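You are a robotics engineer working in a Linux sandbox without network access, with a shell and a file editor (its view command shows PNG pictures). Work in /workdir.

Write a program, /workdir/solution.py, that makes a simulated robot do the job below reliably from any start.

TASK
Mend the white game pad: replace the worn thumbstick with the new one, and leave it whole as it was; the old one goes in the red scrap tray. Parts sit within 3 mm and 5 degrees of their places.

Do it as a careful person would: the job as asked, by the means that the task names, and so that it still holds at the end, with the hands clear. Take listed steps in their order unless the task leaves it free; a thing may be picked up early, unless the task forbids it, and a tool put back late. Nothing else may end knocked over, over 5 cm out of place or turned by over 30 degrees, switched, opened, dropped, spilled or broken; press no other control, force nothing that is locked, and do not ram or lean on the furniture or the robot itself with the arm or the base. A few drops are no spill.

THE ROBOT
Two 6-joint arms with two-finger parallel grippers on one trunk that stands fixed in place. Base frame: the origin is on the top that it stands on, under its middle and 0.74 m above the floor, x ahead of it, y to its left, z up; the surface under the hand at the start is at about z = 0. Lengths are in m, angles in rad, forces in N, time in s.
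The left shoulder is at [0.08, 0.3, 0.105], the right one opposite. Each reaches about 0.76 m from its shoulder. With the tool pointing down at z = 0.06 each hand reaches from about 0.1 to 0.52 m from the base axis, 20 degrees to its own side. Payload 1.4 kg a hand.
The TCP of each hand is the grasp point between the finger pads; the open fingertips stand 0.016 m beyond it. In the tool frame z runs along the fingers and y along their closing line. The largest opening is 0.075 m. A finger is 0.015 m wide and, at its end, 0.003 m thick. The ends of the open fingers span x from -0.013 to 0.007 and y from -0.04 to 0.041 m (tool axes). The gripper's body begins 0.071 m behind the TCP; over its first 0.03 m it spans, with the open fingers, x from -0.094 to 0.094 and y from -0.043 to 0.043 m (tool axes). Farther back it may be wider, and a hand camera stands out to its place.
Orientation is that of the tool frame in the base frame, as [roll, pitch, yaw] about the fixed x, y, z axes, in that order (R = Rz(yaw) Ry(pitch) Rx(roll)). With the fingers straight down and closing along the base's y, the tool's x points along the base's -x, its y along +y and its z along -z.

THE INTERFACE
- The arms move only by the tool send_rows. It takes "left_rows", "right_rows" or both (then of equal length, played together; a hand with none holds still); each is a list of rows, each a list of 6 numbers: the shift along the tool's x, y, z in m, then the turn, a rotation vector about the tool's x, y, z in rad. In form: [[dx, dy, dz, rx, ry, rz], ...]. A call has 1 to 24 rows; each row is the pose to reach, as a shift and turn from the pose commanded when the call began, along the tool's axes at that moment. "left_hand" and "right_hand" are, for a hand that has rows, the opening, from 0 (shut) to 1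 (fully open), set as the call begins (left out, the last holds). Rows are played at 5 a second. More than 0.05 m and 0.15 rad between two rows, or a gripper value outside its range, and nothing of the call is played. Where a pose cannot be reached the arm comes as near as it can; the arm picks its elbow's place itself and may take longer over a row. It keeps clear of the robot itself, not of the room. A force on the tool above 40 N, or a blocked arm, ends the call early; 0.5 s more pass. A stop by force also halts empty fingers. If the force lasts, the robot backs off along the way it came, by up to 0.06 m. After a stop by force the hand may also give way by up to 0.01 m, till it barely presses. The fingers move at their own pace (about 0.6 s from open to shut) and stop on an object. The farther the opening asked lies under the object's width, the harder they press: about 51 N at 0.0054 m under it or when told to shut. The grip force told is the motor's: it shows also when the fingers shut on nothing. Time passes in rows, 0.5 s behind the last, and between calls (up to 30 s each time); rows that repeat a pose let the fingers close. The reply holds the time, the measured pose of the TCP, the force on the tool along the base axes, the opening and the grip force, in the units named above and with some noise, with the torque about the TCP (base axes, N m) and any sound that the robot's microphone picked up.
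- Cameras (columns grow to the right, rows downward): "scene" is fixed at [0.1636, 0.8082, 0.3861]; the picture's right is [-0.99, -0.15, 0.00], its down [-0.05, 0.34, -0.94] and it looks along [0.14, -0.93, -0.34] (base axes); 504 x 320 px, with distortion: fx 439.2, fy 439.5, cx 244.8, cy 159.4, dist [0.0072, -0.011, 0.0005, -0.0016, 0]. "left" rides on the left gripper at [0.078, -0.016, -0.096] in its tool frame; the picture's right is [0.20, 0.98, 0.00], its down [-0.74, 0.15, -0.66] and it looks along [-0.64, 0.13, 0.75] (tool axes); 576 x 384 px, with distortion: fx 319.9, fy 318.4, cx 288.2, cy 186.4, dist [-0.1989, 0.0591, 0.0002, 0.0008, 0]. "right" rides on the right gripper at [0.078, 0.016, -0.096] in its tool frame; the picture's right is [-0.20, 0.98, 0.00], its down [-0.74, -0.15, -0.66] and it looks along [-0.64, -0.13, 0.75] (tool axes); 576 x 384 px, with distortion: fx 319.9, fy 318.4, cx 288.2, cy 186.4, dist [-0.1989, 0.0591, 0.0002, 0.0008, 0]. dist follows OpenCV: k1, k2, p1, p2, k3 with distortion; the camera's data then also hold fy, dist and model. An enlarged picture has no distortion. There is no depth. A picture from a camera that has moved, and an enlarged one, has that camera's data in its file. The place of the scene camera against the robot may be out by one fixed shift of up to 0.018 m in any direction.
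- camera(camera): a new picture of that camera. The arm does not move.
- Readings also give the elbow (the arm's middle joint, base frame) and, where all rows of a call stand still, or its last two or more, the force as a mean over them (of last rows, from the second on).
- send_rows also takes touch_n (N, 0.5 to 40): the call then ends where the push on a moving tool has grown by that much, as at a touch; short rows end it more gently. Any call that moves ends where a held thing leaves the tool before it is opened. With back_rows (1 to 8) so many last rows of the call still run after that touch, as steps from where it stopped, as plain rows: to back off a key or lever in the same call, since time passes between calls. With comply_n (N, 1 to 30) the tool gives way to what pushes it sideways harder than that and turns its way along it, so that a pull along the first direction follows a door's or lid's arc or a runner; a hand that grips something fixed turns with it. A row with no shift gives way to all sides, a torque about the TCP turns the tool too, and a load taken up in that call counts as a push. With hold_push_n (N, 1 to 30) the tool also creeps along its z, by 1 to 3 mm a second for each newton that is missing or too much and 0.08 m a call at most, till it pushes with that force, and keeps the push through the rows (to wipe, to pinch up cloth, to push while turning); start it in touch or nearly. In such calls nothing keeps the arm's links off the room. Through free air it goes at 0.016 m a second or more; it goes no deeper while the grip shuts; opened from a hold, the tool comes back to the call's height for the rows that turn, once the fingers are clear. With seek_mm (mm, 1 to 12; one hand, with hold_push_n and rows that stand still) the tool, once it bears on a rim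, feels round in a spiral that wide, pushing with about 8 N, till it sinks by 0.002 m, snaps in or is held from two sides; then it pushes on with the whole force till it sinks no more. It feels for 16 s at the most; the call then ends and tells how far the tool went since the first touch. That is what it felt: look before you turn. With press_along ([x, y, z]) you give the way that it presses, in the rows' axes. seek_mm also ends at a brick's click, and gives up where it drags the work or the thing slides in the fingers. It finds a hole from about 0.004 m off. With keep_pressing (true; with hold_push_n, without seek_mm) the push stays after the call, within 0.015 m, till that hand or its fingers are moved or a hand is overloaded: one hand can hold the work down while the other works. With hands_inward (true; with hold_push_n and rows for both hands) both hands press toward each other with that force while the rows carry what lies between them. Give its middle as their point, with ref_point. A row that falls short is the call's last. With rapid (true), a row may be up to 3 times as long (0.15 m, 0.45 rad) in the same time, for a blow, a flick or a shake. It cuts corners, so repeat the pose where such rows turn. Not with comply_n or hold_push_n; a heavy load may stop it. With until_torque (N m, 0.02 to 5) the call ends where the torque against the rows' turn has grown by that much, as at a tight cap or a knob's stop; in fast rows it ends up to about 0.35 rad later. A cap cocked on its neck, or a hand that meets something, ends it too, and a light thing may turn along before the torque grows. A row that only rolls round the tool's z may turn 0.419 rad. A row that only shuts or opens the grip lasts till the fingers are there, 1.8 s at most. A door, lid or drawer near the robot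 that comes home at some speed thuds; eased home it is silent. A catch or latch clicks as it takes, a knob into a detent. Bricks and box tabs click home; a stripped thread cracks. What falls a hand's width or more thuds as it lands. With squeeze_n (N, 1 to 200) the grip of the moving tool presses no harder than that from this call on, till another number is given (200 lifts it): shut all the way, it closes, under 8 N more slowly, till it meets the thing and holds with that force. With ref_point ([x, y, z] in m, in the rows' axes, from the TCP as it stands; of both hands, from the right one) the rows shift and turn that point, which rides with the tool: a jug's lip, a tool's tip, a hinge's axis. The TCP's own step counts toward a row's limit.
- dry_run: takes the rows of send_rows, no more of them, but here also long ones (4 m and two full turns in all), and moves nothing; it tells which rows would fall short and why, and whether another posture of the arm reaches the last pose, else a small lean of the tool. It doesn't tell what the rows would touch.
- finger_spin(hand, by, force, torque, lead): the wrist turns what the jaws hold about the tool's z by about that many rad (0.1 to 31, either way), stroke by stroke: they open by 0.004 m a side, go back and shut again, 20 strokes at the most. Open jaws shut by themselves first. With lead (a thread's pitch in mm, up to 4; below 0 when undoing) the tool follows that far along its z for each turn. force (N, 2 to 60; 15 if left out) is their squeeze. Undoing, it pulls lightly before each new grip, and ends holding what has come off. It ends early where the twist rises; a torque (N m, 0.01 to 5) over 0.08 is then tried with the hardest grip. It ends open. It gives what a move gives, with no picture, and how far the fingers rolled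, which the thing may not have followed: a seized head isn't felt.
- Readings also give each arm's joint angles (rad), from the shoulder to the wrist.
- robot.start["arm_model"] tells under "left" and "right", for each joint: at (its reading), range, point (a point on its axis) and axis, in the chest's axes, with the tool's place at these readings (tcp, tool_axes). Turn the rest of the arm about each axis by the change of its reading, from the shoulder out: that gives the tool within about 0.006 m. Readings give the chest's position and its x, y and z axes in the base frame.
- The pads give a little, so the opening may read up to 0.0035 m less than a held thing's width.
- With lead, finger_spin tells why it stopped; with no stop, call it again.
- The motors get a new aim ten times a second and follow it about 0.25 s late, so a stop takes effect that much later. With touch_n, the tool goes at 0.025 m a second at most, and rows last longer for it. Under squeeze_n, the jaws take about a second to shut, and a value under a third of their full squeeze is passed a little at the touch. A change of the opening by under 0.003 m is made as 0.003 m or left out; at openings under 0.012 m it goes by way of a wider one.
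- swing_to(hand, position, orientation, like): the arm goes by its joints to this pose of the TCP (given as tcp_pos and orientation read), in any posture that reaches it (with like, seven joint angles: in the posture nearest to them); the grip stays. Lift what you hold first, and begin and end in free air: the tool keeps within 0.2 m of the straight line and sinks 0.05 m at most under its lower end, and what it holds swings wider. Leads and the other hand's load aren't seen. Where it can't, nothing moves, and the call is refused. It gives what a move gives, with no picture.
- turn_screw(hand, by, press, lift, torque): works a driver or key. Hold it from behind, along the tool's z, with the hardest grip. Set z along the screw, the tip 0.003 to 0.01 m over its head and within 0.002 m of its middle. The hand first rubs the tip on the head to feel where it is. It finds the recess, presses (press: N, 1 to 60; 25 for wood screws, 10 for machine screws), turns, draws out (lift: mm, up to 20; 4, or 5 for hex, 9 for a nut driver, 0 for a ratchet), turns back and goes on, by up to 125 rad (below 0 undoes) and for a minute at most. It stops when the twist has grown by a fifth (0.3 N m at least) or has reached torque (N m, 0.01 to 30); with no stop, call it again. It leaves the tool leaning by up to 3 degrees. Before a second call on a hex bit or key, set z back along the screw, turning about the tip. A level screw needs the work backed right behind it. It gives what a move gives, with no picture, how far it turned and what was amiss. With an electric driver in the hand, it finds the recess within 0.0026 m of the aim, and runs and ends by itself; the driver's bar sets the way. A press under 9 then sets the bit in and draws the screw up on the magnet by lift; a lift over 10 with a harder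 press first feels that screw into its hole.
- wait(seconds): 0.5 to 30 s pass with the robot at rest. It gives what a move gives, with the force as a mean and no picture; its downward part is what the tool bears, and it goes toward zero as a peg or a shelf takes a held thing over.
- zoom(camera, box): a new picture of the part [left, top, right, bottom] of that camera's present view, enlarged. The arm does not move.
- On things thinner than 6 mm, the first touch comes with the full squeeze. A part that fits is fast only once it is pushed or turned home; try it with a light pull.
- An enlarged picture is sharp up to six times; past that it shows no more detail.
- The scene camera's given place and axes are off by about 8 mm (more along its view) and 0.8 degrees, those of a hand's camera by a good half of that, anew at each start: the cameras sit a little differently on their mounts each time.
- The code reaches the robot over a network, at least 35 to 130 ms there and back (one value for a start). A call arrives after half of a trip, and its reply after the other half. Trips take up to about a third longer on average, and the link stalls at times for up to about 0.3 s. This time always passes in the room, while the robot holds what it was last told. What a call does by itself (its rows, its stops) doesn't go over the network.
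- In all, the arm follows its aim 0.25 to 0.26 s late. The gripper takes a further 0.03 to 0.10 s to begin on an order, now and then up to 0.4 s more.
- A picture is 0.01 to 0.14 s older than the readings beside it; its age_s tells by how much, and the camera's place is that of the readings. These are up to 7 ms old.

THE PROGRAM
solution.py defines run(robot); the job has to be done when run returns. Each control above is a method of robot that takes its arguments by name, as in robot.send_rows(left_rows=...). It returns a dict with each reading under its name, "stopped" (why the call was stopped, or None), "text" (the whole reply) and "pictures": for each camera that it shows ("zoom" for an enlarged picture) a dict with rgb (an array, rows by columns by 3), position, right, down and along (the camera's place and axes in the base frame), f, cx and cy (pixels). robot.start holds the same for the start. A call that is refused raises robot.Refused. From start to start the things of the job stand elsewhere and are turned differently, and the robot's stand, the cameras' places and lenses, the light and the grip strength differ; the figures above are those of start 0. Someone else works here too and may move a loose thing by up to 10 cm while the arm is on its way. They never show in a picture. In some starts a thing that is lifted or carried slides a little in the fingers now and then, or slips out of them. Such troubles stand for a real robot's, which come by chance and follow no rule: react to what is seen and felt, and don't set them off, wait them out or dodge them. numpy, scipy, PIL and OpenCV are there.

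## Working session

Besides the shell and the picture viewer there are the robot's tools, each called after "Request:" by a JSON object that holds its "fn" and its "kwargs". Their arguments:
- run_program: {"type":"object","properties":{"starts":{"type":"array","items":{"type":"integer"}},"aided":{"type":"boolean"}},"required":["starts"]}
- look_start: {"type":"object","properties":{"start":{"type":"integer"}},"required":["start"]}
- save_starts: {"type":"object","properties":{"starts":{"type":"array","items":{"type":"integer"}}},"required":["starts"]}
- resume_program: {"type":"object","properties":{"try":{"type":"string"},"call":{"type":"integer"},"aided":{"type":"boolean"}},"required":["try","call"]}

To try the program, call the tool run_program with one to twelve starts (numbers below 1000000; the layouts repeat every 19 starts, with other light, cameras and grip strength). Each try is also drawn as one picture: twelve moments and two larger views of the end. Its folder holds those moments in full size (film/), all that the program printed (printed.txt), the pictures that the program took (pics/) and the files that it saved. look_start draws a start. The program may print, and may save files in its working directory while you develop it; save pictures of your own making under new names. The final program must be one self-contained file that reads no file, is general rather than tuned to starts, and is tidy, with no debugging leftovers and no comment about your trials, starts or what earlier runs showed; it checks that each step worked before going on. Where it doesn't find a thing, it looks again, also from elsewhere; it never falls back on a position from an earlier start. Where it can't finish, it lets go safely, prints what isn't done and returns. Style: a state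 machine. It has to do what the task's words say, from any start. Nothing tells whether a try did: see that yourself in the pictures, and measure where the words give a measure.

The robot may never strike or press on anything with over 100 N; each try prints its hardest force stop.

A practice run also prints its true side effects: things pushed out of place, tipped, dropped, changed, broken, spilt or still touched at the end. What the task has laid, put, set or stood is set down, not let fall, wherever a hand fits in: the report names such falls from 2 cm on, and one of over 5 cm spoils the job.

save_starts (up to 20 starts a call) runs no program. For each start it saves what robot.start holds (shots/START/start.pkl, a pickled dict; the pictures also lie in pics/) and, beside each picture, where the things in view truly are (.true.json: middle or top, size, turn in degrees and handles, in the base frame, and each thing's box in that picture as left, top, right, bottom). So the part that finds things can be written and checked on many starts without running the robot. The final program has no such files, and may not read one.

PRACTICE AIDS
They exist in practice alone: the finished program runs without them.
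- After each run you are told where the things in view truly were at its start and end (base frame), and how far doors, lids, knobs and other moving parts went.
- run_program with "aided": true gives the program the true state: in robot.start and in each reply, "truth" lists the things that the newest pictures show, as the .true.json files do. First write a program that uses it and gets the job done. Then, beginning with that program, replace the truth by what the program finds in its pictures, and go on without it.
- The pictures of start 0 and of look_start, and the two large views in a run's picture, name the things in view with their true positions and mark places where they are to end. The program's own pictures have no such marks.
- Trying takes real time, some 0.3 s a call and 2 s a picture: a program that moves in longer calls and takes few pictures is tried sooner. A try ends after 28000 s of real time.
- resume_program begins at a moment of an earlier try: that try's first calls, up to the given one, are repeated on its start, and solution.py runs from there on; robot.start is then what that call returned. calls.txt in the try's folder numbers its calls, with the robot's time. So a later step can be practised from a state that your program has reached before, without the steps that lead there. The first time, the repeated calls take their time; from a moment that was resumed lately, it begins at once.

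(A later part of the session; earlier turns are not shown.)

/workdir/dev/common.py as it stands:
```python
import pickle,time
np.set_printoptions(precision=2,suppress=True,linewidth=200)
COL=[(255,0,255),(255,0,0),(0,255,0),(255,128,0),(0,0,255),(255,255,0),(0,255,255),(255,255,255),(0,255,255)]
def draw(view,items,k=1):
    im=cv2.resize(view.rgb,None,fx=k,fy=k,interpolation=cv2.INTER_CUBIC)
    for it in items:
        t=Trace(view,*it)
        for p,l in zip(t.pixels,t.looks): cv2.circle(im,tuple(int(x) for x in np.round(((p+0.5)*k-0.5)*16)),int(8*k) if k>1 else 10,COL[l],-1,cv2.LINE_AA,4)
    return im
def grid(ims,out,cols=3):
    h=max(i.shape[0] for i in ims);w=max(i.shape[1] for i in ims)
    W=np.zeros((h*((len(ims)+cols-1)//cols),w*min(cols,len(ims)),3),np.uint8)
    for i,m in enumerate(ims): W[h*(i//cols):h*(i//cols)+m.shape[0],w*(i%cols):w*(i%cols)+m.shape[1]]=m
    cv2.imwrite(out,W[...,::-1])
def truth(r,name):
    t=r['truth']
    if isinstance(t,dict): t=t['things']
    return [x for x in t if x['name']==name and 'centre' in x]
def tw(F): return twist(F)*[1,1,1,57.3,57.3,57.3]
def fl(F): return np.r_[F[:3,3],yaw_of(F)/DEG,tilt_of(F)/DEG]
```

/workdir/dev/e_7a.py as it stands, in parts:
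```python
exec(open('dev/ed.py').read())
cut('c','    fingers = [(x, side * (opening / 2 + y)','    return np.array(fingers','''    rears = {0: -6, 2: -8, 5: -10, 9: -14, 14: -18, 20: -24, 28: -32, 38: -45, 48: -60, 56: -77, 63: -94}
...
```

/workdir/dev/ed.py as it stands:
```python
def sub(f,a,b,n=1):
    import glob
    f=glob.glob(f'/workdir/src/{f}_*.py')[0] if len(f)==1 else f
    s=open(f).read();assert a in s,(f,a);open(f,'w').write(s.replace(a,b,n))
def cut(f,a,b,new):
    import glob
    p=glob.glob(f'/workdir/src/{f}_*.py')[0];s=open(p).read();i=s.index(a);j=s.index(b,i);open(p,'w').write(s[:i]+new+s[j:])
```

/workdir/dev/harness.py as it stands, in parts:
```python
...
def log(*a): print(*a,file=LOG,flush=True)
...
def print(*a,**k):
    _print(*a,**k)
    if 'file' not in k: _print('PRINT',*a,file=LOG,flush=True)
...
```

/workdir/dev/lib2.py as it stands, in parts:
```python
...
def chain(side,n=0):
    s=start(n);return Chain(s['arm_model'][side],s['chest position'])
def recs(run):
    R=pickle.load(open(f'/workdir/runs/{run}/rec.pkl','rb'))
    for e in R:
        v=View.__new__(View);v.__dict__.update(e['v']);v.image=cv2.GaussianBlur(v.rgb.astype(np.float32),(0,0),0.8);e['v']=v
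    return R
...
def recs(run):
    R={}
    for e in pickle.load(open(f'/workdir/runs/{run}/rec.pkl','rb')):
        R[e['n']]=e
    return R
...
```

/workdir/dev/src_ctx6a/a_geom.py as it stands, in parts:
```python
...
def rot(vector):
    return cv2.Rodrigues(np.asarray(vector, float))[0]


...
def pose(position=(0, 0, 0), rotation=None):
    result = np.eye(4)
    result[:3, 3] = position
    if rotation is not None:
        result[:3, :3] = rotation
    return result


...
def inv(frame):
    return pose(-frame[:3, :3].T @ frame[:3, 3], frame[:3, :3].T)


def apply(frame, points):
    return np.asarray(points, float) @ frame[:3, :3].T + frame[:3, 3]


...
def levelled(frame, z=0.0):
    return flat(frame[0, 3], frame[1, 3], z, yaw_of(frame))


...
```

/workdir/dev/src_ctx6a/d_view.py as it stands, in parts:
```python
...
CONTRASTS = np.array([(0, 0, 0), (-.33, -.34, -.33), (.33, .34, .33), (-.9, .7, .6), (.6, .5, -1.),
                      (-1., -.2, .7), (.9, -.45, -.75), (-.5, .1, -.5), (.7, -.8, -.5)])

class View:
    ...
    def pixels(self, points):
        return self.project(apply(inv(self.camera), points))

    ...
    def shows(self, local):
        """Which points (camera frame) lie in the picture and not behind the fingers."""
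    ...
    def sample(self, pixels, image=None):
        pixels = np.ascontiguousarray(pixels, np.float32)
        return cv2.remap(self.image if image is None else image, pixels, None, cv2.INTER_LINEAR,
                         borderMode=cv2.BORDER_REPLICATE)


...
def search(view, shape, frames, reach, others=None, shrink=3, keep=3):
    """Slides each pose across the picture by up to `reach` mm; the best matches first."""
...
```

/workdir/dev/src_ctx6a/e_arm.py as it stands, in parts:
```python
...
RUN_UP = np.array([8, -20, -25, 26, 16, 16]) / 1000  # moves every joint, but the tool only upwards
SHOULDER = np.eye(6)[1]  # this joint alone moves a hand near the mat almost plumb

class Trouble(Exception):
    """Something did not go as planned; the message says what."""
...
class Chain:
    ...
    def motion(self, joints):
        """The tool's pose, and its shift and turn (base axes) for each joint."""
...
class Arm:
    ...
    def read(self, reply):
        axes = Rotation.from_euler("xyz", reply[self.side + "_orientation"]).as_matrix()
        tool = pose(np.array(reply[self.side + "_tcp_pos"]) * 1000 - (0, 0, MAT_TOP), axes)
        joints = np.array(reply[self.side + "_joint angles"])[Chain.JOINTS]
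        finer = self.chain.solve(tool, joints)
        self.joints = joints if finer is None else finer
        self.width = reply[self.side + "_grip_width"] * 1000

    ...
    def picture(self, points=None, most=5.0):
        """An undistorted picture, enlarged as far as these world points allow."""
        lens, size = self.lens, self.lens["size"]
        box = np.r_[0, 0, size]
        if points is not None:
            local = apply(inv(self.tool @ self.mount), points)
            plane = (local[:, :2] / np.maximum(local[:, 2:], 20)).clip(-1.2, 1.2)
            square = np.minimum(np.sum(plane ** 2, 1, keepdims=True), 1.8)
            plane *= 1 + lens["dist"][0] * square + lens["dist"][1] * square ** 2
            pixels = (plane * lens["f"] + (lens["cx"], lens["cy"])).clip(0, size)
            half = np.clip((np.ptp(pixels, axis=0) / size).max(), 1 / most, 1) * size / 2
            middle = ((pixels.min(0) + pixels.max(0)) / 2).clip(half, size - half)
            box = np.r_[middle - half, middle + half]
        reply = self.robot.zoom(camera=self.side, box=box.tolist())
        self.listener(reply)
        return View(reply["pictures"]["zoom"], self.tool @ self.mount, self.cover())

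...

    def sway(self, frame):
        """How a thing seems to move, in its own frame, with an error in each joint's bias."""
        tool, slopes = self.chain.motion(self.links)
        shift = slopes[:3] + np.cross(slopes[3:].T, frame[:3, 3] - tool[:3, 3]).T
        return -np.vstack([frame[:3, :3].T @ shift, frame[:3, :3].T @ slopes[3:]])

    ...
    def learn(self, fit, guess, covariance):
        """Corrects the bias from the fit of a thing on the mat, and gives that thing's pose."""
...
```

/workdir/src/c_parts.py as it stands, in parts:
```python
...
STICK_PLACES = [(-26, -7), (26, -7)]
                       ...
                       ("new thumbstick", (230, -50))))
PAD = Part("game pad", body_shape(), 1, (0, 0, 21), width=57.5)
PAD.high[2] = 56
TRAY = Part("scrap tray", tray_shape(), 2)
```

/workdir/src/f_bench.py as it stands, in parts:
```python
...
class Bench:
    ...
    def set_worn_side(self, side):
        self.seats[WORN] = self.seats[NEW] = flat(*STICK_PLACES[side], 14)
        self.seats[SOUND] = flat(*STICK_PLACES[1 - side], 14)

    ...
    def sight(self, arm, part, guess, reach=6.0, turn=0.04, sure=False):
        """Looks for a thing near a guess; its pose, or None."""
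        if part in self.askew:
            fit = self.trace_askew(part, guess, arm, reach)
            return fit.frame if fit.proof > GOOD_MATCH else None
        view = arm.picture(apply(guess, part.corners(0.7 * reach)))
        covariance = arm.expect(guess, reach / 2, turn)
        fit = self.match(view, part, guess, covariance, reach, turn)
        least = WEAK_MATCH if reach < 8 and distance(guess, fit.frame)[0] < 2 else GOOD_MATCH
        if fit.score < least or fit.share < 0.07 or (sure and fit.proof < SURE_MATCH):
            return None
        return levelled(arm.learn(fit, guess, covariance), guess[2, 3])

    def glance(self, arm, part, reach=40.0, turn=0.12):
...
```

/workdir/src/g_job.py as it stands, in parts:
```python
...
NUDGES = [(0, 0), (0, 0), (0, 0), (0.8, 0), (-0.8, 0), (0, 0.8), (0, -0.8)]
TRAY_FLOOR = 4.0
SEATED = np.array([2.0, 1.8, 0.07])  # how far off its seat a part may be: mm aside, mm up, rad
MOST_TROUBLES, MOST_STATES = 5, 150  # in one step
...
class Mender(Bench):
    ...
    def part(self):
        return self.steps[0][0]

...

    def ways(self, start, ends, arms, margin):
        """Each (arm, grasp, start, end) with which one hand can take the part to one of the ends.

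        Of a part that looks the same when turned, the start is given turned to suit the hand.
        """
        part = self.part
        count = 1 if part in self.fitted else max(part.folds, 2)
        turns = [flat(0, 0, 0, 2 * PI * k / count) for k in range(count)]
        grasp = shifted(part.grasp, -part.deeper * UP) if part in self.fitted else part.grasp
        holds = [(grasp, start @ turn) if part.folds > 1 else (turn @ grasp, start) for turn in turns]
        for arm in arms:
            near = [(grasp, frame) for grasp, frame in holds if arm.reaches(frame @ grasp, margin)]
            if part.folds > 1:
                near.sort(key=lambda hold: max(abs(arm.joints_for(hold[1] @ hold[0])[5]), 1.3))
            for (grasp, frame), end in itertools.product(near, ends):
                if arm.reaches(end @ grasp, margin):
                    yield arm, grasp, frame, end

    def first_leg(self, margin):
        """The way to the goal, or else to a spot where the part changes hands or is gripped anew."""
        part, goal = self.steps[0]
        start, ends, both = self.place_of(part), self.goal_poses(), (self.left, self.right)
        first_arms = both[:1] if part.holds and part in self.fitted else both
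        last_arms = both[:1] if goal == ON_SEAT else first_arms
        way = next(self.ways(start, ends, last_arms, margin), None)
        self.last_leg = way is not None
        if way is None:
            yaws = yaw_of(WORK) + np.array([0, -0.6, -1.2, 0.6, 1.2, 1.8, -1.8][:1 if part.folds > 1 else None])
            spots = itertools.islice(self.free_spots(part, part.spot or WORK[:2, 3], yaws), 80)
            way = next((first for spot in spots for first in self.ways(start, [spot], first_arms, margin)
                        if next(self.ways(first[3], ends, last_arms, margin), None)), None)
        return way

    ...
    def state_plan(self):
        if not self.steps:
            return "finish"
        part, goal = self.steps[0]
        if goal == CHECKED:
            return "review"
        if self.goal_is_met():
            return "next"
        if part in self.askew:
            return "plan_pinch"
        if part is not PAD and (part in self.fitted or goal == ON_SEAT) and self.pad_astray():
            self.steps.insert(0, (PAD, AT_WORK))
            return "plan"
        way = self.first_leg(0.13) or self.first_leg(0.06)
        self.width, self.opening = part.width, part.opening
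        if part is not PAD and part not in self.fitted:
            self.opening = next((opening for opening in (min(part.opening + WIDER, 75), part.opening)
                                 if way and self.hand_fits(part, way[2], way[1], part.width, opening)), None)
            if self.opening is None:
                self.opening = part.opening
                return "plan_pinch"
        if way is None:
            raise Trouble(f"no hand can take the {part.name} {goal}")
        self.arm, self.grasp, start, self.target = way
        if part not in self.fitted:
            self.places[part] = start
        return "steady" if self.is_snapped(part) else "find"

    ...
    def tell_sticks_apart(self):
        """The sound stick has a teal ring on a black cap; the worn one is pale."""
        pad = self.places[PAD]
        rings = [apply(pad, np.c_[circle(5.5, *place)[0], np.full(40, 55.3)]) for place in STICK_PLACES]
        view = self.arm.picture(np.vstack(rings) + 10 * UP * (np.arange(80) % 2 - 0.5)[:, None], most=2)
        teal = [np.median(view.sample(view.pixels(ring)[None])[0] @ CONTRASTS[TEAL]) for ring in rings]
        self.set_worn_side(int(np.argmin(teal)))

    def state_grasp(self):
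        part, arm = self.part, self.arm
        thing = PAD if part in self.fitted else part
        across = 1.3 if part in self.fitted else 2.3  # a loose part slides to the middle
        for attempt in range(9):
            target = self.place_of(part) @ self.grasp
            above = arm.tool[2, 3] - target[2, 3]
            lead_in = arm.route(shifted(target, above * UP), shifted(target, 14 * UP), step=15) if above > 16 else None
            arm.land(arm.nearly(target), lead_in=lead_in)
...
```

```bash
cd /workdir && cat > dev/e_7b.py <<'E'
exec(open('dev/ed.py').read())
sub('d','(.7, -.8, -.5)]','(1., -.7, -.5)]')
sub('e','SHOULDER = np.eye(6)[1]','STRAY = 8.0  # however the joints are off, the TCP truly lies about so near to where it is read\nSHOULDER = np.eye(6)[1]')
sub('e','''        lens, size = self.lens, self.lens["size"]
''','''        self.rein_in()
        lens, size = self.lens, self.lens["size"]
''')
sub('e','''    def sway(self, frame):''','''    def rein_in(self):
        """Keeps the bias, and the doubt about it, to what shifts the TCP by no more than is likely."""
        slopes = self.chain.motion(self.joints)[1][:3]
        variances, ways = np.linalg.eigh(slopes @ self.doubt @ slopes.T)
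        slopes = ways.T @ slopes
        gain = self.doubt @ slopes.T * np.maximum(variances - STRAY ** 2, 0) / variances ** 2
        shift = slopes @ self.bias
        self.bias = self.bias - gain @ (shift - shift.clip(-1.5 * STRAY, 1.5 * STRAY))
        self.doubt = self.doubt - gain @ slopes @ self.doubt

    def sway(self, frame):''')
sub('f','''        return levelled(arm.learn(fit, guess, covariance), guess[2, 3])
''','''        # The tray's plain outline is too vague to correct the arm by.
        return levelled(fit.frame if part is TRAY else arm.learn(fit, guess, covariance), guess[2, 3])
''')
cut('g','''        pad = self.places[PAD]
        rings =''','''    def state_grasp''','''        spots = np.array([(x, y, 55.3) for x in range(-7, 8) for y in range(-7, 8) if np.hypot(x, y) < 7.5])
        caps = apply(self.places[PAD], [spots + (*place, 0) for place in STICK_PLACES])
        view = self.arm.picture(np.vstack(caps), most=2)
        colours = view.sample(view.pixels(caps))
        teal = np.percentile(colours @ (-1, 0.5, 0.5) / (colours.mean(2) + 15), 85, axis=1)
        if np.ptp(teal) < 0.3:
            raise Trouble("the worn thumbstick cannot be told from the sound one")
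        self.set_worn_side(int(np.argmin(teal)))

''')
sub('g','def ways(self, start, ends, arms, margin):','def ways(self, start, ends, arms, margin, lean):')
sub('g','''        holds = [(grasp, start @ turn)''','''        pivot = pose((0, 0, part.grasp[2, 3] - part.waist))
        grasp = grasp @ pivot @ pose(rotation=rot((0, lean, 0))) @ inv(pivot)
        holds = [(grasp, start @ turn)''')
sub('g','def first_leg(self, margin):','def first_leg(self, margin, lean):')
sub('g','self.ways(start, ends, last_arms, margin)','self.ways(start, ends, last_arms, margin, lean)')
sub('g','self.ways(start, [spot], first_arms, margin)','self.ways(start, [spot], first_arms, margin, lean)')
sub('g','self.ways(first[3], ends, last_arms, margin)','self.ways(first[3], ends, last_arms, margin, 0)')
sub('g','way = self.first_leg(0.13) or self.first_leg(0.06)','way = next(filter(None, itertools.starmap(self.first_leg, EASES)), None)')
sub('g','TRAY_FLOOR = 4.0\n','''EASES = [(0.13, 0), (0.06, 0), (0.1, -0.25), (0.1, 0.25)]  # room left to the joints' ends, and the hand's lean
TRAY_FLOOR = 4.0
''')
sub('c','(0, 0, 21), width=57.5)','(0, 0, 21), width=57.5, waist=10)')
E
python3 dev/e_7b.py; cat > dev/t42.py <<'E'
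exec(open('/workdir/dev/lib2.py').read())
import re
for run in sorted(sum([glob.glob('/workdir/runs/%s_start*'%k) for k in ('042','049')],[])):
    R=recs(os.path.basename(run));L=open(run+'/log.txt').read()
    n=int(re.search(r"\[(\d+)\] GRASP \('game pad",L).group(1));e=R[n];f=[x for k in sorted(R) if k<n for x in R[k]['fits'] if x['part']=='game pad'][-1]
    p=[k for k in sorted(R) if k<n][-1];P=levelled(e['tool']@inv(R[p]['tool'])@f['frame']);v=view(e)
    spots = np.array([(x, y, 55.3) for x in range(-7, 8) for y in range(-7, 8) if np.hypot(x, y) < 7.5])
    caps = apply(P, [spots + (*place, 0) for place in STICK_PLACES]);colours=v.sample(v.pixels(caps))
    print(run[-7:],np.percentile(colours @ (-1, 0.5, 0.5) / (colours.mean(2) + 15), 85, axis=1),v.shows(apply(inv(v.camera),np.vstack(caps))).mean().round(2),end=' | ')
E
python3 dev/t42.py; echo; sed -n '/^\[32[0-9]\] FIT/,/^\[35[0-9]\]/p' runs/049_start29/log.txt | cut -c1-120; sed -n '/^\[288\] GRASP/,/RECOVER/p' runs/049_start43/log.txt | cut -c1-120
```

```text
start33 [-0.25  0.59] 1.0 | start34 [-0.23  0.84] 1.0 | start39 [-0.21  0.7 ] 1.0 | start47 [-0.18  0.83] 1.0 | start48 [-0.2   0.76] 1.0 | start49 [-0.22  1.06] 0.96 | start51 [-0.13  0.92] 1.0 | start52 [-0.28  0.79] 1.0 | start53 [-0.17  0.86] 1.0 | start54 [-0.27  0.8 ] 1.0 | start55 [-0.33  0.92] 1.0 | start56 [-0.25  1.04] 1.0 | start19 [-0.15  1.03] 1.0 | start20 [-0.11  0.99] 1.0 | start21 [-0.13  0.78] 1.0 | start23 [-0.21  0.9 ] 1.0 | start29 [-0.19  0.76] 1.0 | start30 [-0.15  0.98] 1.0 | start34 [-0.23  0.88] 1.0 | start40 [-0.28  0.78] 1.0 | start41 [-0.21  0.99] 1.0 | start43 [-0.19  0.96] 1.0 | start44 [-0.17  0.91] 1.0 | start45 [-0.18  0.71] 1.0 | 
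[288] GRASP ('stick bracket', 'onto its seat') t=492 real=708
   land [ 1.   0.2 -2.7  0.   0.3 -0.2] lead [-10.  29.   9. -24. -24. -14.]
   #290 l bracket 0.68 len 100 d [ 1.3 -0.1  0.5  0.4 -0.2  0.1]
   land [ 0.  -0.6 -2.4  0.1 -0.1  0. ] lead [-10.  31.  11. -28. -23. -14.]
   #292 l bracket 0.68 len 100 d [ 0.1  0.1  0.1  0.1 -0.  -0. ]
   land [-0.1  0.4 -2.2 -0.1 -0.2 -0.2] lead [-10.  33.  12. -29. -23. -15.]
   #294 l bracket 0.69 len 100 d [-0.   0.1 -0.3  0.1  0.   0.1]
   land [-1.   0.7 -2.7 -0.2 -0.3  0. ] lead [-10.  35.  14. -31. -23. -14.]
   #296 l bracket 0.69 len 100 d [ 0.  -0.2 -0.   0.1  0.  -0.1]
   land [-1.5 -0.  -2.7 -0.2 -0.1 -0. ] lead [-11.  36.  19. -34. -23. -16.]
   #298 l bracket 0.68 len 100 d [ 0.1  0.2  0.2  0.1 -0.   0. ]
   land [-1.   0.7 -2.3 -0.1  0.   0. ] lead [-11.  36.  23. -39. -24. -16.]
   #300 l bracket 0.67 len 100 d [-0.1 -0.1 -0.3  0.   0.  -0. ]
   land [-1.6 -0.9 -2.3  0.4 -0.7 -0.2] lead [-10.  39.  24. -39. -19. -17.]
   #302 l bracket 0.70 len 100 d [-0.1  0.2 -0.   0.   0.   0.1]
   land [-2.2 -0.8 -2.4  0.2 -0.3 -0. ] lead [-11.  39.  29. -43. -16. -18.]
   #304 l bracket 0.67 len 100 d [-0.1 -0.2  0.   0.  -0.  -0. ]
   land [-0.3  1.6 -2.8 -0.6 -0.4  0. ] lead [-11.  44.  28. -41. -19. -18.]
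   #306 l bracket 0.70 len 100 d [ 0.2  0.  -0.2  0.   0.  -0.1]
PRINT Trouble in state 'grasp': the fingers do not get into place around the stick bracket
[306] RECOVER ('stick bracket', 'onto its seat') t=519 real=743
```

```bash
cd /workdir && ls && wc -l src/*.py && cat dev/mk.sh dev/rs.sh && cat src/g_job.py
```

```text
__pycache__
dev
pics
runs
shots
solution.py
src
start0
  110 src/a_geom.py
  157 src/b_shape.py
  224 src/c_parts.py
  189 src/d_view.py
  339 src/e_arm.py
  395 src/f_bench.py
  534 src/g_job.py
 1948 total
#!/bin/bash
# usage: dev/mk.sh [exp.py...]   -> solution.py = src + common + harness + exp
cd /workdir; cat src/[a-z]_*.py dev/common.py dev/harness.py "$@" > solution.py; python3 -m py_compile solution.py
#!/bin/bash
# usage: dev/rs.sh RUN:call [RUN:call ...] [exp.py]   (the one whose time matches is resumed)
cd /workdir; L=""; X=""
for a in "$@"; do if [[ $a == *.py ]]; then X="$X $a"; else L="$L('${a%%:*}',${a##*:}),"; fi; done
echo "RESUME=[$L]" > dev/resume_.py; dev/mk.sh dev/resume_.py $X
# --------------------------------------------------------------------------
# The job, as a state machine that works through a list of steps.  Each step
# takes one part to one goal; each state does its work, checks it, and names
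# the next state.
# --------------------------------------------------------------------------
ASIDE, AT_WORK, IN_TRAY, AT_HOME = "aside", "to the work place", "into the tray", "back to its place"
ON_SEAT, CHECKED = "onto its seat", "checked"
STICK_CHECKS = [(SOUND, CHECKED), (NEW, CHECKED)]
STEPS = ([(NEW, ASIDE), (PAD, AT_WORK)] + [(part, ASIDE) for part in (CROSS, DISC, PLATE, CAP, BRACKET)]
         + [(SOUND, CHECKED), (WORN, IN_TRAY), (NEW, ON_SEAT), (SOUND, CHECKED), (BRACKET, ON_SEAT)] + STICK_CHECKS
         + [(part, ON_SEAT) for part in (CAP, PLATE, CROSS, DISC)] + [(PAD, AT_HOME)])
SQUEEZE = 45
WIDER = 16  # on the open mat, the fingers open this much more
GAP = 3.5  # a part is lined up this far short of what it has to slip over
NUDGES = [(0, 0), (0, 0), (0, 0), (0.8, 0), (-0.8, 0), (0, 0.8), (0, -0.8)]
EASES = [(0.13, 0), (0.06, 0), (0.1, -0.25), (0.1, 0.25)]  # room left to the joints' ends, and the hand's lean
TRAY_FLOOR = 4.0
SEATED = np.array([2.0, 1.8, 0.07])  # how far off its seat a part may be: mm aside, mm up, rad
MOST_TROUBLES, MOST_STATES = 5, 150  # in one step
ALL_TROUBLES = 25


class Mender(Bench):
    def __init__(self, robot):
        super().__init__(robot)
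        self.steps = list(STEPS)
        self.home = None  # where the pad stood
        self.arm = self.grasp = self.opening = self.target = None  # how the present step is done
        self.last_leg = False  # whether the target is the step's goal
        self.last_seen = None  # where a part was when it went missing
        self.states = self.troubles = self.all_troubles = 0

    @property
    def part(self):
        return self.steps[0][0]

    @property
    def goal(self):
        return self.steps[0][1]

    def run(self, state="survey"):
        while state:
            self.states += 1
            if self.states > MOST_STATES or self.troubles > MOST_TROUBLES or self.all_troubles > ALL_TROUBLES:
                state = "give_up"
            try:
                state = getattr(self, "state_" + state)()
            except Trouble as trouble:
                print(f"Trouble in state '{state}': {trouble}")
                self.troubles, self.all_troubles = self.troubles + 1, self.all_troubles + 1
                state = "recover"

    # ---- choosing what to do ----

    def state_survey(self):
        for arm in (self.left, self.right):
            arm.resync()
            arm.calibrate()
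        for arm in (self.left, self.right):
            if not arm.calibrated and not any(arm.calibrate() for _ in self.lookouts(arm.tool, [arm])):
                raise Trouble(f"the {arm.side} camera does not make out the fingertips")
        for thing, likely in ((PAD, (350, 130)), (TRAY, (330, -190)), (NEW, (270, -90))):
            if thing not in self.places and not self.hunt(thing, flat(*likely, 0)):
                raise Trouble(f"the {thing.name} is nowhere to be seen")
        self.work = next((place for place in (shifted(WORK, (0, y, 0)) for y in (0, 20, 40, 60))
                          if TRAY.gaps(self.places[TRAY], apply(place, PAD.footprint())).min() > 10), WORK)
        return "plan"

    def goal_poses(self):
        """The poses that would meet the present step's goal, the best first."""
        part, goal = self.steps[0]
        if goal == ASIDE:
            return list(itertools.islice(self.free_spots(part, part.spot, [yaw_of(WORK)]), 12))
        if goal == IN_TRAY:
            return [flat(*self.places[TRAY][:2, 3], TRAY_FLOOR)]
        if goal == ON_SEAT:
            return [self.places[PAD] @ self.seats[part]]
        if goal == AT_WORK:
            return [self.work]
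        return [self.home @ flat(0, 0, 0, yaw) for yaw in (0, 0.1, -0.1, 0.2, -0.2)]

    def ways(self, start, ends, arms, margin, lean):
        """Each (arm, grasp, start, end) with which one hand can take the part to one of the ends.

        Of a part that looks the same when turned, the start is given turned to suit the hand.
        """
        part = self.part
        count = 1 if part in self.fitted else max(part.folds, 2)
        turns = [flat(0, 0, 0, 2 * PI * k / count) for k in range(count)]
        grasp = shifted(part.grasp, -part.deeper * UP) if part in self.fitted else part.grasp
        pivot = pose((0, 0, part.grasp[2, 3] - part.waist))
        grasp = grasp @ pivot @ pose(rotation=rot((0, lean, 0))) @ inv(pivot)
        holds = [(grasp, start @ turn) if part.folds > 1 else (turn @ grasp, start) for turn in turns]
        for arm in arms:
            near = [(grasp, frame) for grasp, frame in holds if arm.reaches(frame @ grasp, margin)]
            if part.folds > 1:
                near.sort(key=lambda hold: max(abs(arm.joints_for(hold[1] @ hold[0])[5]), 1.3))
            for (grasp, frame), end in itertools.product(near, ends):
                if arm.reaches(end @ grasp, margin):
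                    yield arm, grasp, frame, end

    def first_leg(self, margin, lean):
        """The way to the goal, or else to a spot where the part changes hands or is gripped anew."""
        part, goal = self.steps[0]
        start, ends, both = self.place_of(part), self.goal_poses(), (self.left, self.right)
        first_arms = both[:1] if part.holds and part in self.fitted else both
        last_arms = both[:1] if goal == ON_SEAT else first_arms
        way = next(self.ways(start, ends, last_arms, margin, lean), None)
        self.last_leg = way is not None
        if way is None:
            yaws = yaw_of(WORK) + np.array([0, -0.6, -1.2, 0.6, 1.2, 1.8, -1.8][:1 if part.folds > 1 else None])
            spots = itertools.islice(self.free_spots(part, part.spot or WORK[:2, 3], yaws), 80)
            way = next((first for spot in spots for first in self.ways(start, [spot], first_arms, margin, lean)
                        if next(self.ways(first[3], ends, last_arms, margin, 0), None)), None)
        return way

    def pad_astray(self):
        shift, turn = distance(self.work, self.places[PAD])
        return shift > 45 or turn > 15 * DEG

    def is_snapped(self, part):
        return bool(part.holds) and part in self.fitted and self.fast >= self.push_fits()

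    def goal_is_met(self):
        part, goal = self.steps[0]
        if part in self.fitted:
            return False
        if goal == IN_TRAY:
            return TRAY.gaps(self.places[TRAY], apply(self.places[part], part.corners(-1))).max() == 0
        return goal == ASIDE and part not in self.askew and self.is_clear(part, self.places[part])

    def state_plan(self):
        if not self.steps:
            return "finish"
        part, goal = self.steps[0]
        if goal == CHECKED:
            return "review"
        if self.goal_is_met():
            return "next"
        if part in self.askew:
            return "plan_pinch"
        if part is not PAD and (part in self.fitted or goal == ON_SEAT) and self.pad_astray():
            self.steps.insert(0, (PAD, AT_WORK))
            return "plan"
        way = next(filter(None, itertools.starmap(self.first_leg, EASES)), None)
        self.width, self.opening = part.width, part.opening
        if part is not PAD and part not in self.fitted:
            self.opening = next((opening for opening in (min(part.opening + WIDER, 75), part.opening)
                                 if way and self.hand_fits(part, way[2], way[1], part.width, opening)), None)
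            if self.opening is None:
                self.opening = part.opening
                return "plan_pinch"
        if way is None:
            raise Trouble(f"no hand can take the {part.name} {goal}")
        self.arm, self.grasp, start, self.target = way
        if part not in self.fitted:
            self.places[part] = start
        return "steady" if self.is_snapped(part) else "find"

    def state_plan_pinch(self):
        """A part that lies badly is taken in whatever way it can be, and first set down in the open."""
        way = self.pinch_for(self.part)
        if way is None:
            raise Trouble(f"the fingers cannot get at the {self.part.name}")
        self.arm, self.grasp, self.width, self.opening = way
        self.target = None
        return "find"

    # ---- taking a part ----

    def state_steady(self):
        hold = self.part.holds[self.troubles % 2]
        if self.pressing != hold:
            self.hold_pad_down(hold)
        return "find"

    def seek(self, thing):
        """Looks all over for a thing that is not where it was."""
        before = self.places[thing]
        self.let_pad_go()
        if not self.hunt(thing, before):
            self.places[thing] = before
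            raise Trouble(f"the {thing.name} is nowhere to be seen")

    def state_find(self):
        part, arm = self.part, self.arm
        thing = PAD if part in self.fitted else part
        if not self.is_snapped(part):
            self.let_pad_go()
        self.make_way_for(arm)
        before = self.places[thing]
        self.travel(arm, self.place_of(part) @ self.grasp, opening=self.opening)
        if part in self.askew:
            self.glance(arm, PAD, 20, 0.06)
            self.follow(arm, part, 12, 0.08)
        elif not self.glance(arm, thing):
            self.seek(thing)
            return "plan"
        if thing is PAD and self.home is None:
            self.tell_sticks_apart()
        if part in self.fitted and not part.holds and np.any(self.off_seat(arm, part) > SEATED):
            raise Trouble(f"the {part.name} is not on its seat")
        if self.target is None and not self.hand_fits(part, self.places[part], self.grasp, self.width, self.opening):
            return "plan"
        return "grasp" if distance(before, self.places[thing])[0] < 30 else "plan"

    def tell_sticks_apart(self):
        """The sound stick has a teal ring on a black cap; the worn one is pale."""
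        spots = np.array([(x, y, 55.3) for x in range(-7, 8) for y in range(-7, 8) if np.hypot(x, y) < 7.5])
        caps = apply(self.places[PAD], [spots + (*place, 0) for place in STICK_PLACES])
        view = self.arm.picture(np.vstack(caps), most=2)
        colours = view.sample(view.pixels(caps))
        teal = np.percentile(colours @ (-1, 0.5, 0.5) / (colours.mean(2) + 15), 85, axis=1)
        if np.ptp(teal) < 0.3:
            raise Trouble("the worn thumbstick cannot be told from the sound one")
        self.set_worn_side(int(np.argmin(teal)))

    def state_grasp(self):
        part, arm = self.part, self.arm
        thing = PAD if part in self.fitted else part
        across = 1.3 if part in self.fitted else 2.3  # a loose part slides to the middle
        for attempt in range(9):
            target = self.place_of(part) @ self.grasp
            above = arm.tool[2, 3] - target[2, 3]
            lead_in = arm.route(shifted(target, above * UP), shifted(target, 14 * UP), step=15) if above > 16 else None
            arm.land(arm.nearly(target), lead_in=lead_in)
            self.follow(arm, thing)
            miss = twist(inv(self.place_of(part) @ self.grasp) @ arm.tool)
            if np.all(np.abs(miss) < np.array([1.3, across, 1.0, 0.03, 0.03, 0.03]) * (1 + 0.17 * attempt)):
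                break
        else:
            raise Trouble(f"the fingers do not get into place around the {part.name}")
        if part is PAD and self.home is None:
            self.home = self.places[PAD]
        self.in_hand = inv(arm.tool) @ self.place_of(part)
        self.in_hand[1, 3] -= (self.in_hand @ self.grasp)[1, 3]
        arm.grip(0, SQUEEZE)
        if not self.grips(arm):
            raise Trouble(f"the fingers have not shut on the {part.name}")
        self.holder, self.carried = arm, part
        if part in self.fitted:
            self.fitted.remove(part)
            return "pull" if part.holds else "lift"
        self.forget(part)
        if self.target is None:
            self.check_grip()
            return "unload"
        return "carry"

    def carried_off_seat(self):
        """The carried part's pose in the frame of its seat."""
        return inv(self.places[PAD] @ self.seats[self.part]) @ self.arm.tool @ self.in_hand

    def measure(self):
        """Looks at the carried part and at the pad; the part's height over its seat."""
        self.check_grip()
        self.follow(self.arm, PAD)
        return self.carried_off_seat()[2, 3]

    def over_seat(self, height, nudge=(0, 0)):
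        """The tool's pose with the carried part that high over its seat."""
        return self.places[PAD] @ self.seats[self.part] @ pose((*nudge, height)) @ inv(self.in_hand)

    def state_pull(self):
        arm = self.arm
        if self.pressing:
            self.bear_down(self.right.tool)
        links, start = arm.links, arm.tool[2, 3]
        for force in (6, 9, 12, 15):
            if self.fast <= self.push_fits() or arm.tool[2, 3] > start + 5:
                break
            arm.strain(links, (force - 3, force - 1.5, force, force))
        if self.fast <= self.push_fits() or self.measure() > 2.5:
            self.fast = self.push_fits()
            return "lift"
        arm.strain(links, (3, 0, -2, 0))
        raise Trouble(f"the {self.part.name} does not come off")

    def state_lift(self):
        part, arm = self.part, self.arm
        if self.measure() < 22 and part is BRACKET:
            # Its holes are barely wider than the caps of the loose sticks.
            arm.go(self.over_seat(13), step=4)
            self.line_up(19, -GAP - 2, run_up=0.5)
            arm.dip(-18)
        top = part.entries[0][0]
        arm.go(self.over_seat(top + 10), step=6)
        if self.measure() < top:
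            raise Trouble(f"the {part.name} has not come clear of the pad")
        return "carry"

    # ---- putting it down ----

    def state_carry(self):
        part, arm = self.part, self.arm
        self.travel(arm, self.target @ inv(self.in_hand))
        if self.last_leg and self.goal in (IN_TRAY, ON_SEAT):
            thing, before = TRAY if self.goal == IN_TRAY else PAD, self.goal_poses()[0]
            seen = self.glance(arm, thing)
            if not seen:
                self.seek(thing)
            self.target = self.goal_poses()[0] @ inv(before) @ self.target
            if not seen:
                return "carry"
        self.check_grip()
        if not (self.last_leg and self.goal == ON_SEAT):
            return "set_down"
        if apply(inv(self.in_hand), FINGER_LENGTH * UP)[2] > part.high[2] - 3.5:
            raise Trouble(f"the {part.name} has slid to the very fingertips")
        return "fit"

    def state_set_down(self):
        part, arm = self.part, self.arm
        target = self.target @ inv(self.in_hand)
        arm.go(pose((*target[:2, 3], arm.tool[2, 3]), target[:3, :3]), shifted(target, 6 * UP), step=12)
        arm.touch_down()
        self.last_seen = arm.tool @ self.in_hand
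        self.let_go(WIDER)
        if tilt_of(self.target) > 0.1:
            return "locate"
        self.places[part] = levelled(self.last_seen, TRAY_FLOOR if self.last_leg and self.goal == IN_TRAY else 0)
        self.follow(arm, part, 8)
        return "next" if self.last_leg else "plan"

    def let_go(self, wider=0):
        """Opens the fingers and draws them back clear of the part."""
        arm, top = self.holder, apply(self.in_hand, self.carried.corners())[:, 2].min()
        arm.grip(self.width + self.part.opening - self.part.width + wider)
        self.holder = self.carried = None
        arm.go(arm.tool @ pose(-max(FINGER_LENGTH + 10 - top, 20) * UP), step=10)

    def line_up(self, height, gap, run_up=1.0, nudge=(0, 0)):
        """Brings the part to `gap` over a height, so that a dip takes it through that height dead centre."""
        part, arm = self.part, self.arm
        checked = False
        for attempt in range(24):
            target = self.over_seat(height, nudge)
            above = arm.tool[2, 3] - target[2, 3]
            through = arm.chain.forward(arm.dipped(arm.links, above))
            miss = twist(inv(target @ self.in_hand) @ through @ self.in_hand)
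            stray = np.hypot(*miss[:2]) + 0.5 * part.high[0] * abs(miss[5])
            if stray < 0.5 + 0.03 * attempt and np.abs(miss[3:]).max() < 0.03 and abs(above - gap) < 2.5:
                if checked:
                    return
                self.measure()
                checked = True
            else:
                lead_in = None
                if above > gap + 16:
                    lead_in = arm.route(shifted(target, above * UP), shifted(target, (gap + 14) * UP), step=8)
                arm.land(arm.dipped(arm.nearly(target), -gap), run_up, lead_in)
                checked = False
        raise Trouble(f"the {part.name} does not line up with its seat")

    def state_fit(self):
        """Lowers the part past one post or socket after the other; where it catches, it is lined up anew."""
        part, arm = self.part, self.arm
        height = np.inf
        for top, past in part.entries:
            for attempt, nudge in enumerate(NUDGES):
                if height < past:
                    break
                self.line_up(top - 2, GAP + 2, 1.0 if (top, past) == part.entries[0] else 0.5, nudge)
                arm.dip(GAP + top - past + 5.5)
                height = self.measure() - 0.3 * attempt
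                if height >= past:
                    arm.dip(height - top - GAP)
            if height >= past:
                raise Trouble(f"the {part.name} does not slip into place")
        return "release"

    def state_release(self):
        self.arm.strain(self.arm.links, (-2, -4, -4, 0))
        self.let_go()
        self.fitted.append(self.part)
        return "inspect"

    def state_inspect(self):
        part, arm = self.part, self.arm
        self.follow(arm, PAD)
        off = self.off_seat(arm, part)
        if self.is_snapped(part):
            if np.isfinite(off[0]) and np.any(off > SEATED):
                self.steps.insert(0, (part, ASIDE))
                raise Trouble(f"the {part.name} has snapped in askew")
            return "next"
        if np.any(off > SEATED + (0, 1.2 * bool(part.holds), 0)):
            raise Trouble(f"the {part.name} is not on its seat")
        return "press" if part.holds else "next"

    def looks_seated(self, part):
        """Looks from above whether a fitted part is on its seat."""
        self.make_way_for(self.left)
        self.travel(self.left, self.place_of(part) @ part.grasp, opening=60)
        self.glance(self.left, PAD)
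        return np.all(self.off_seat(self.left, part) < SEATED + (0, 1.2 * bool(part.holds), 0))

    def state_review(self):
        """A stick that has left its socket is fitted anew; the bracket comes off for that."""
        stick = self.part
        if self.looks_seated(stick):
            return "next"
        parts = [BRACKET, stick] if BRACKET in self.fitted else [stick]
        self.steps[:0] = [(part, ASIDE) for part in parts] + [(part, ON_SEAT) for part in parts[::-1]]
        raise Trouble(f"the {stick.name} is not on its seat")

    def state_press(self):
        """Presses the part just fitted, and then any other that may have come loose, until all have snapped."""
        others = [part for part in (PLATE, CROSS) if part in self.fitted and part is not self.part]
        for part in [self.part] * 2 + others + [self.part]:
            self.press_home(part)
            if self.fast >= self.push_fits():
                self.fast = self.push_fits()
                return "inspect"
        if self.troubles:
            print(f"No snap was heard from the {self.part.name}.")
            self.fast = self.push_fits()
        raise Trouble(f"the {self.part.name} does not snap home")

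    def press_home(self, part):
        """A push fit goes home under the shut fingertips, which leave it free to sit straight."""
        arm, before = self.arm, self.fast
        tip = self.seats[part] @ pointing_down((0, 0, part.high[2] + FINGER_LENGTH), part.push_yaw)
        arm.go(shifted(self.places[PAD] @ tip, 20 * UP))
        arm.grip(0)
        if arm.width > 4:
            raise Trouble("the fingers do not shut")
        arm.dip(self.poise(arm, tip, 3, 1.6) + 3)
        links = arm.links
        for force in range(6, 35, 4):
            arm.strain(links, (2 - force, -force, -force))
            if self.fast > before:
                break
        arm.strain(links, np.linspace(-force, 0, 7))
        arm.go(shifted(arm.tool, 25 * UP), step=10)
        arm.grip(part.opening)

    def state_next(self):
        part, goal = self.steps.pop(0)
        print(f"Done: {part.name} {goal}")
        self.states, self.troubles, self.fast = 0, 0, self.push_fits()
        return "plan"

    # ---- setting things right ----

    def free_hand(self):
        """Opens the working hand and raises it."""
        arm, self.holder, self.carried = self.arm, None, None
        arm.grip(max(self.opening, arm.width))
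        arm.go(shifted(arm.tool, max(95 - arm.tool[2, 3], 5) * UP), step=10)

    def state_recover(self):
        """Frees the hands, unless one still has the part."""
        for arm in (self.left, self.right):
            arm.sag, arm.friction = arm.sag / 2, (arm.friction + FRICTION) / 2
        self.let_pad_go()
        if not self.steps or self.arm is None:
            return "survey" if self.steps else "finish"
        part = self.part
        if self.holder and self.grips(self.holder):
            return "unload"
        if self.holder:
            self.last_seen = self.arm.tool @ self.in_hand
        elif part in self.fitted or part in self.places:
            self.last_seen = self.place_of(part)
        self.free_hand()
        return "plan" if self.goal == CHECKED else "locate"

    def check_sticks_first(self):
        """A bracket that has gone wrong on its way on may have moved the sticks."""
        if self.steps[0] == (BRACKET, ON_SEAT):
            self.steps[:0] = [(BRACKET, ASIDE)] + STICK_CHECKS

    def state_unload(self):
        """The part in the fingers is left on its seat, or laid in the open to be gripped anew."""
        part, arm = self.part, self.arm
        frame = arm.tool @ self.in_hand
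        off = np.eye(4) * np.nan if part is PAD else self.carried_off_seat()
        if self.target is not None and np.linalg.norm(off[:3, 3]) < 3 and tilt_of(off) < 0.1:
            self.let_go()
            self.last_seen = frame
            return "locate"
        self.check_sticks_first()
        yaws = yaw_of(frame) + np.array([0, 0.6, -0.6, 1.2, -1.2, 1.8, -1.8, 2.5, -2.5])
        spots = map(self.righted, itertools.islice(self.free_spots(part, part.spot or frame[:2, 3], yaws), 1500))
        grasp = inv(self.in_hand)
        self.target, self.last_leg = next((spot for spot in spots if arm.reaches(spot @ grasp, 0.12)
                                           and self.hand_fits(part, shifted(spot, UP), grasp, self.width)), None), False
        if self.target is None:
            raise Trouble(f"there is no room to set the {part.name} down")
        return "lift" if np.hypot(*off[:2, 3]) < 7 and off[2, 3] < part.entries[0][0] - 2 else "carry"

    def state_locate(self):
        """Looks for the part on its seat, then near where it was, then all over."""
        part, near = self.part, self.last_seen
        if part is not PAD and self.over_pad(near[:3, 3], 20):
            self.forget(part)
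            self.fitted += [part] * (part not in self.fitted)
            if self.is_snapped(part) or self.looks_seated(part):
                self.arm = self.left
                return "inspect" if self.goal == ON_SEAT else "plan"
            self.fitted.remove(part)
        self.check_sticks_first()
        likely = (0.6, 0.8) if part.long else (PI, PI)  # how far it may have turned and tilted
        if (part is not PAD and self.look_around(part, near, *likely) or self.hunt(part, near)
                or part is not PAD and self.look_around(part, near, PI, PI)):
            return "plan"
        raise Trouble(f"the {part.name} is nowhere to be seen")

    # ---- ending ----

    def state_finish(self):
        self.rest(self.right)
        self.rest(self.left)
        print("The game pad is mended.")

    def state_give_up(self):
        """Sets down what is held, takes the hands away, and tells what is left to do."""
        actions = [self.let_pad_go]
        if self.holder:
            actions.append(lambda: self.holder.touch_down(16))
        if self.arm:
            actions.append(self.free_hand)
        for action in actions + [lambda: self.rest(self.right), lambda: self.rest(self.left)]:
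            try:
                action()
            except Trouble as trouble:
                print(f"While giving up: {trouble}")
        for part, goal in self.steps:
            print(f"Not done: {part.name} {goal}")


def run(robot):
    Mender(robot).run()
```

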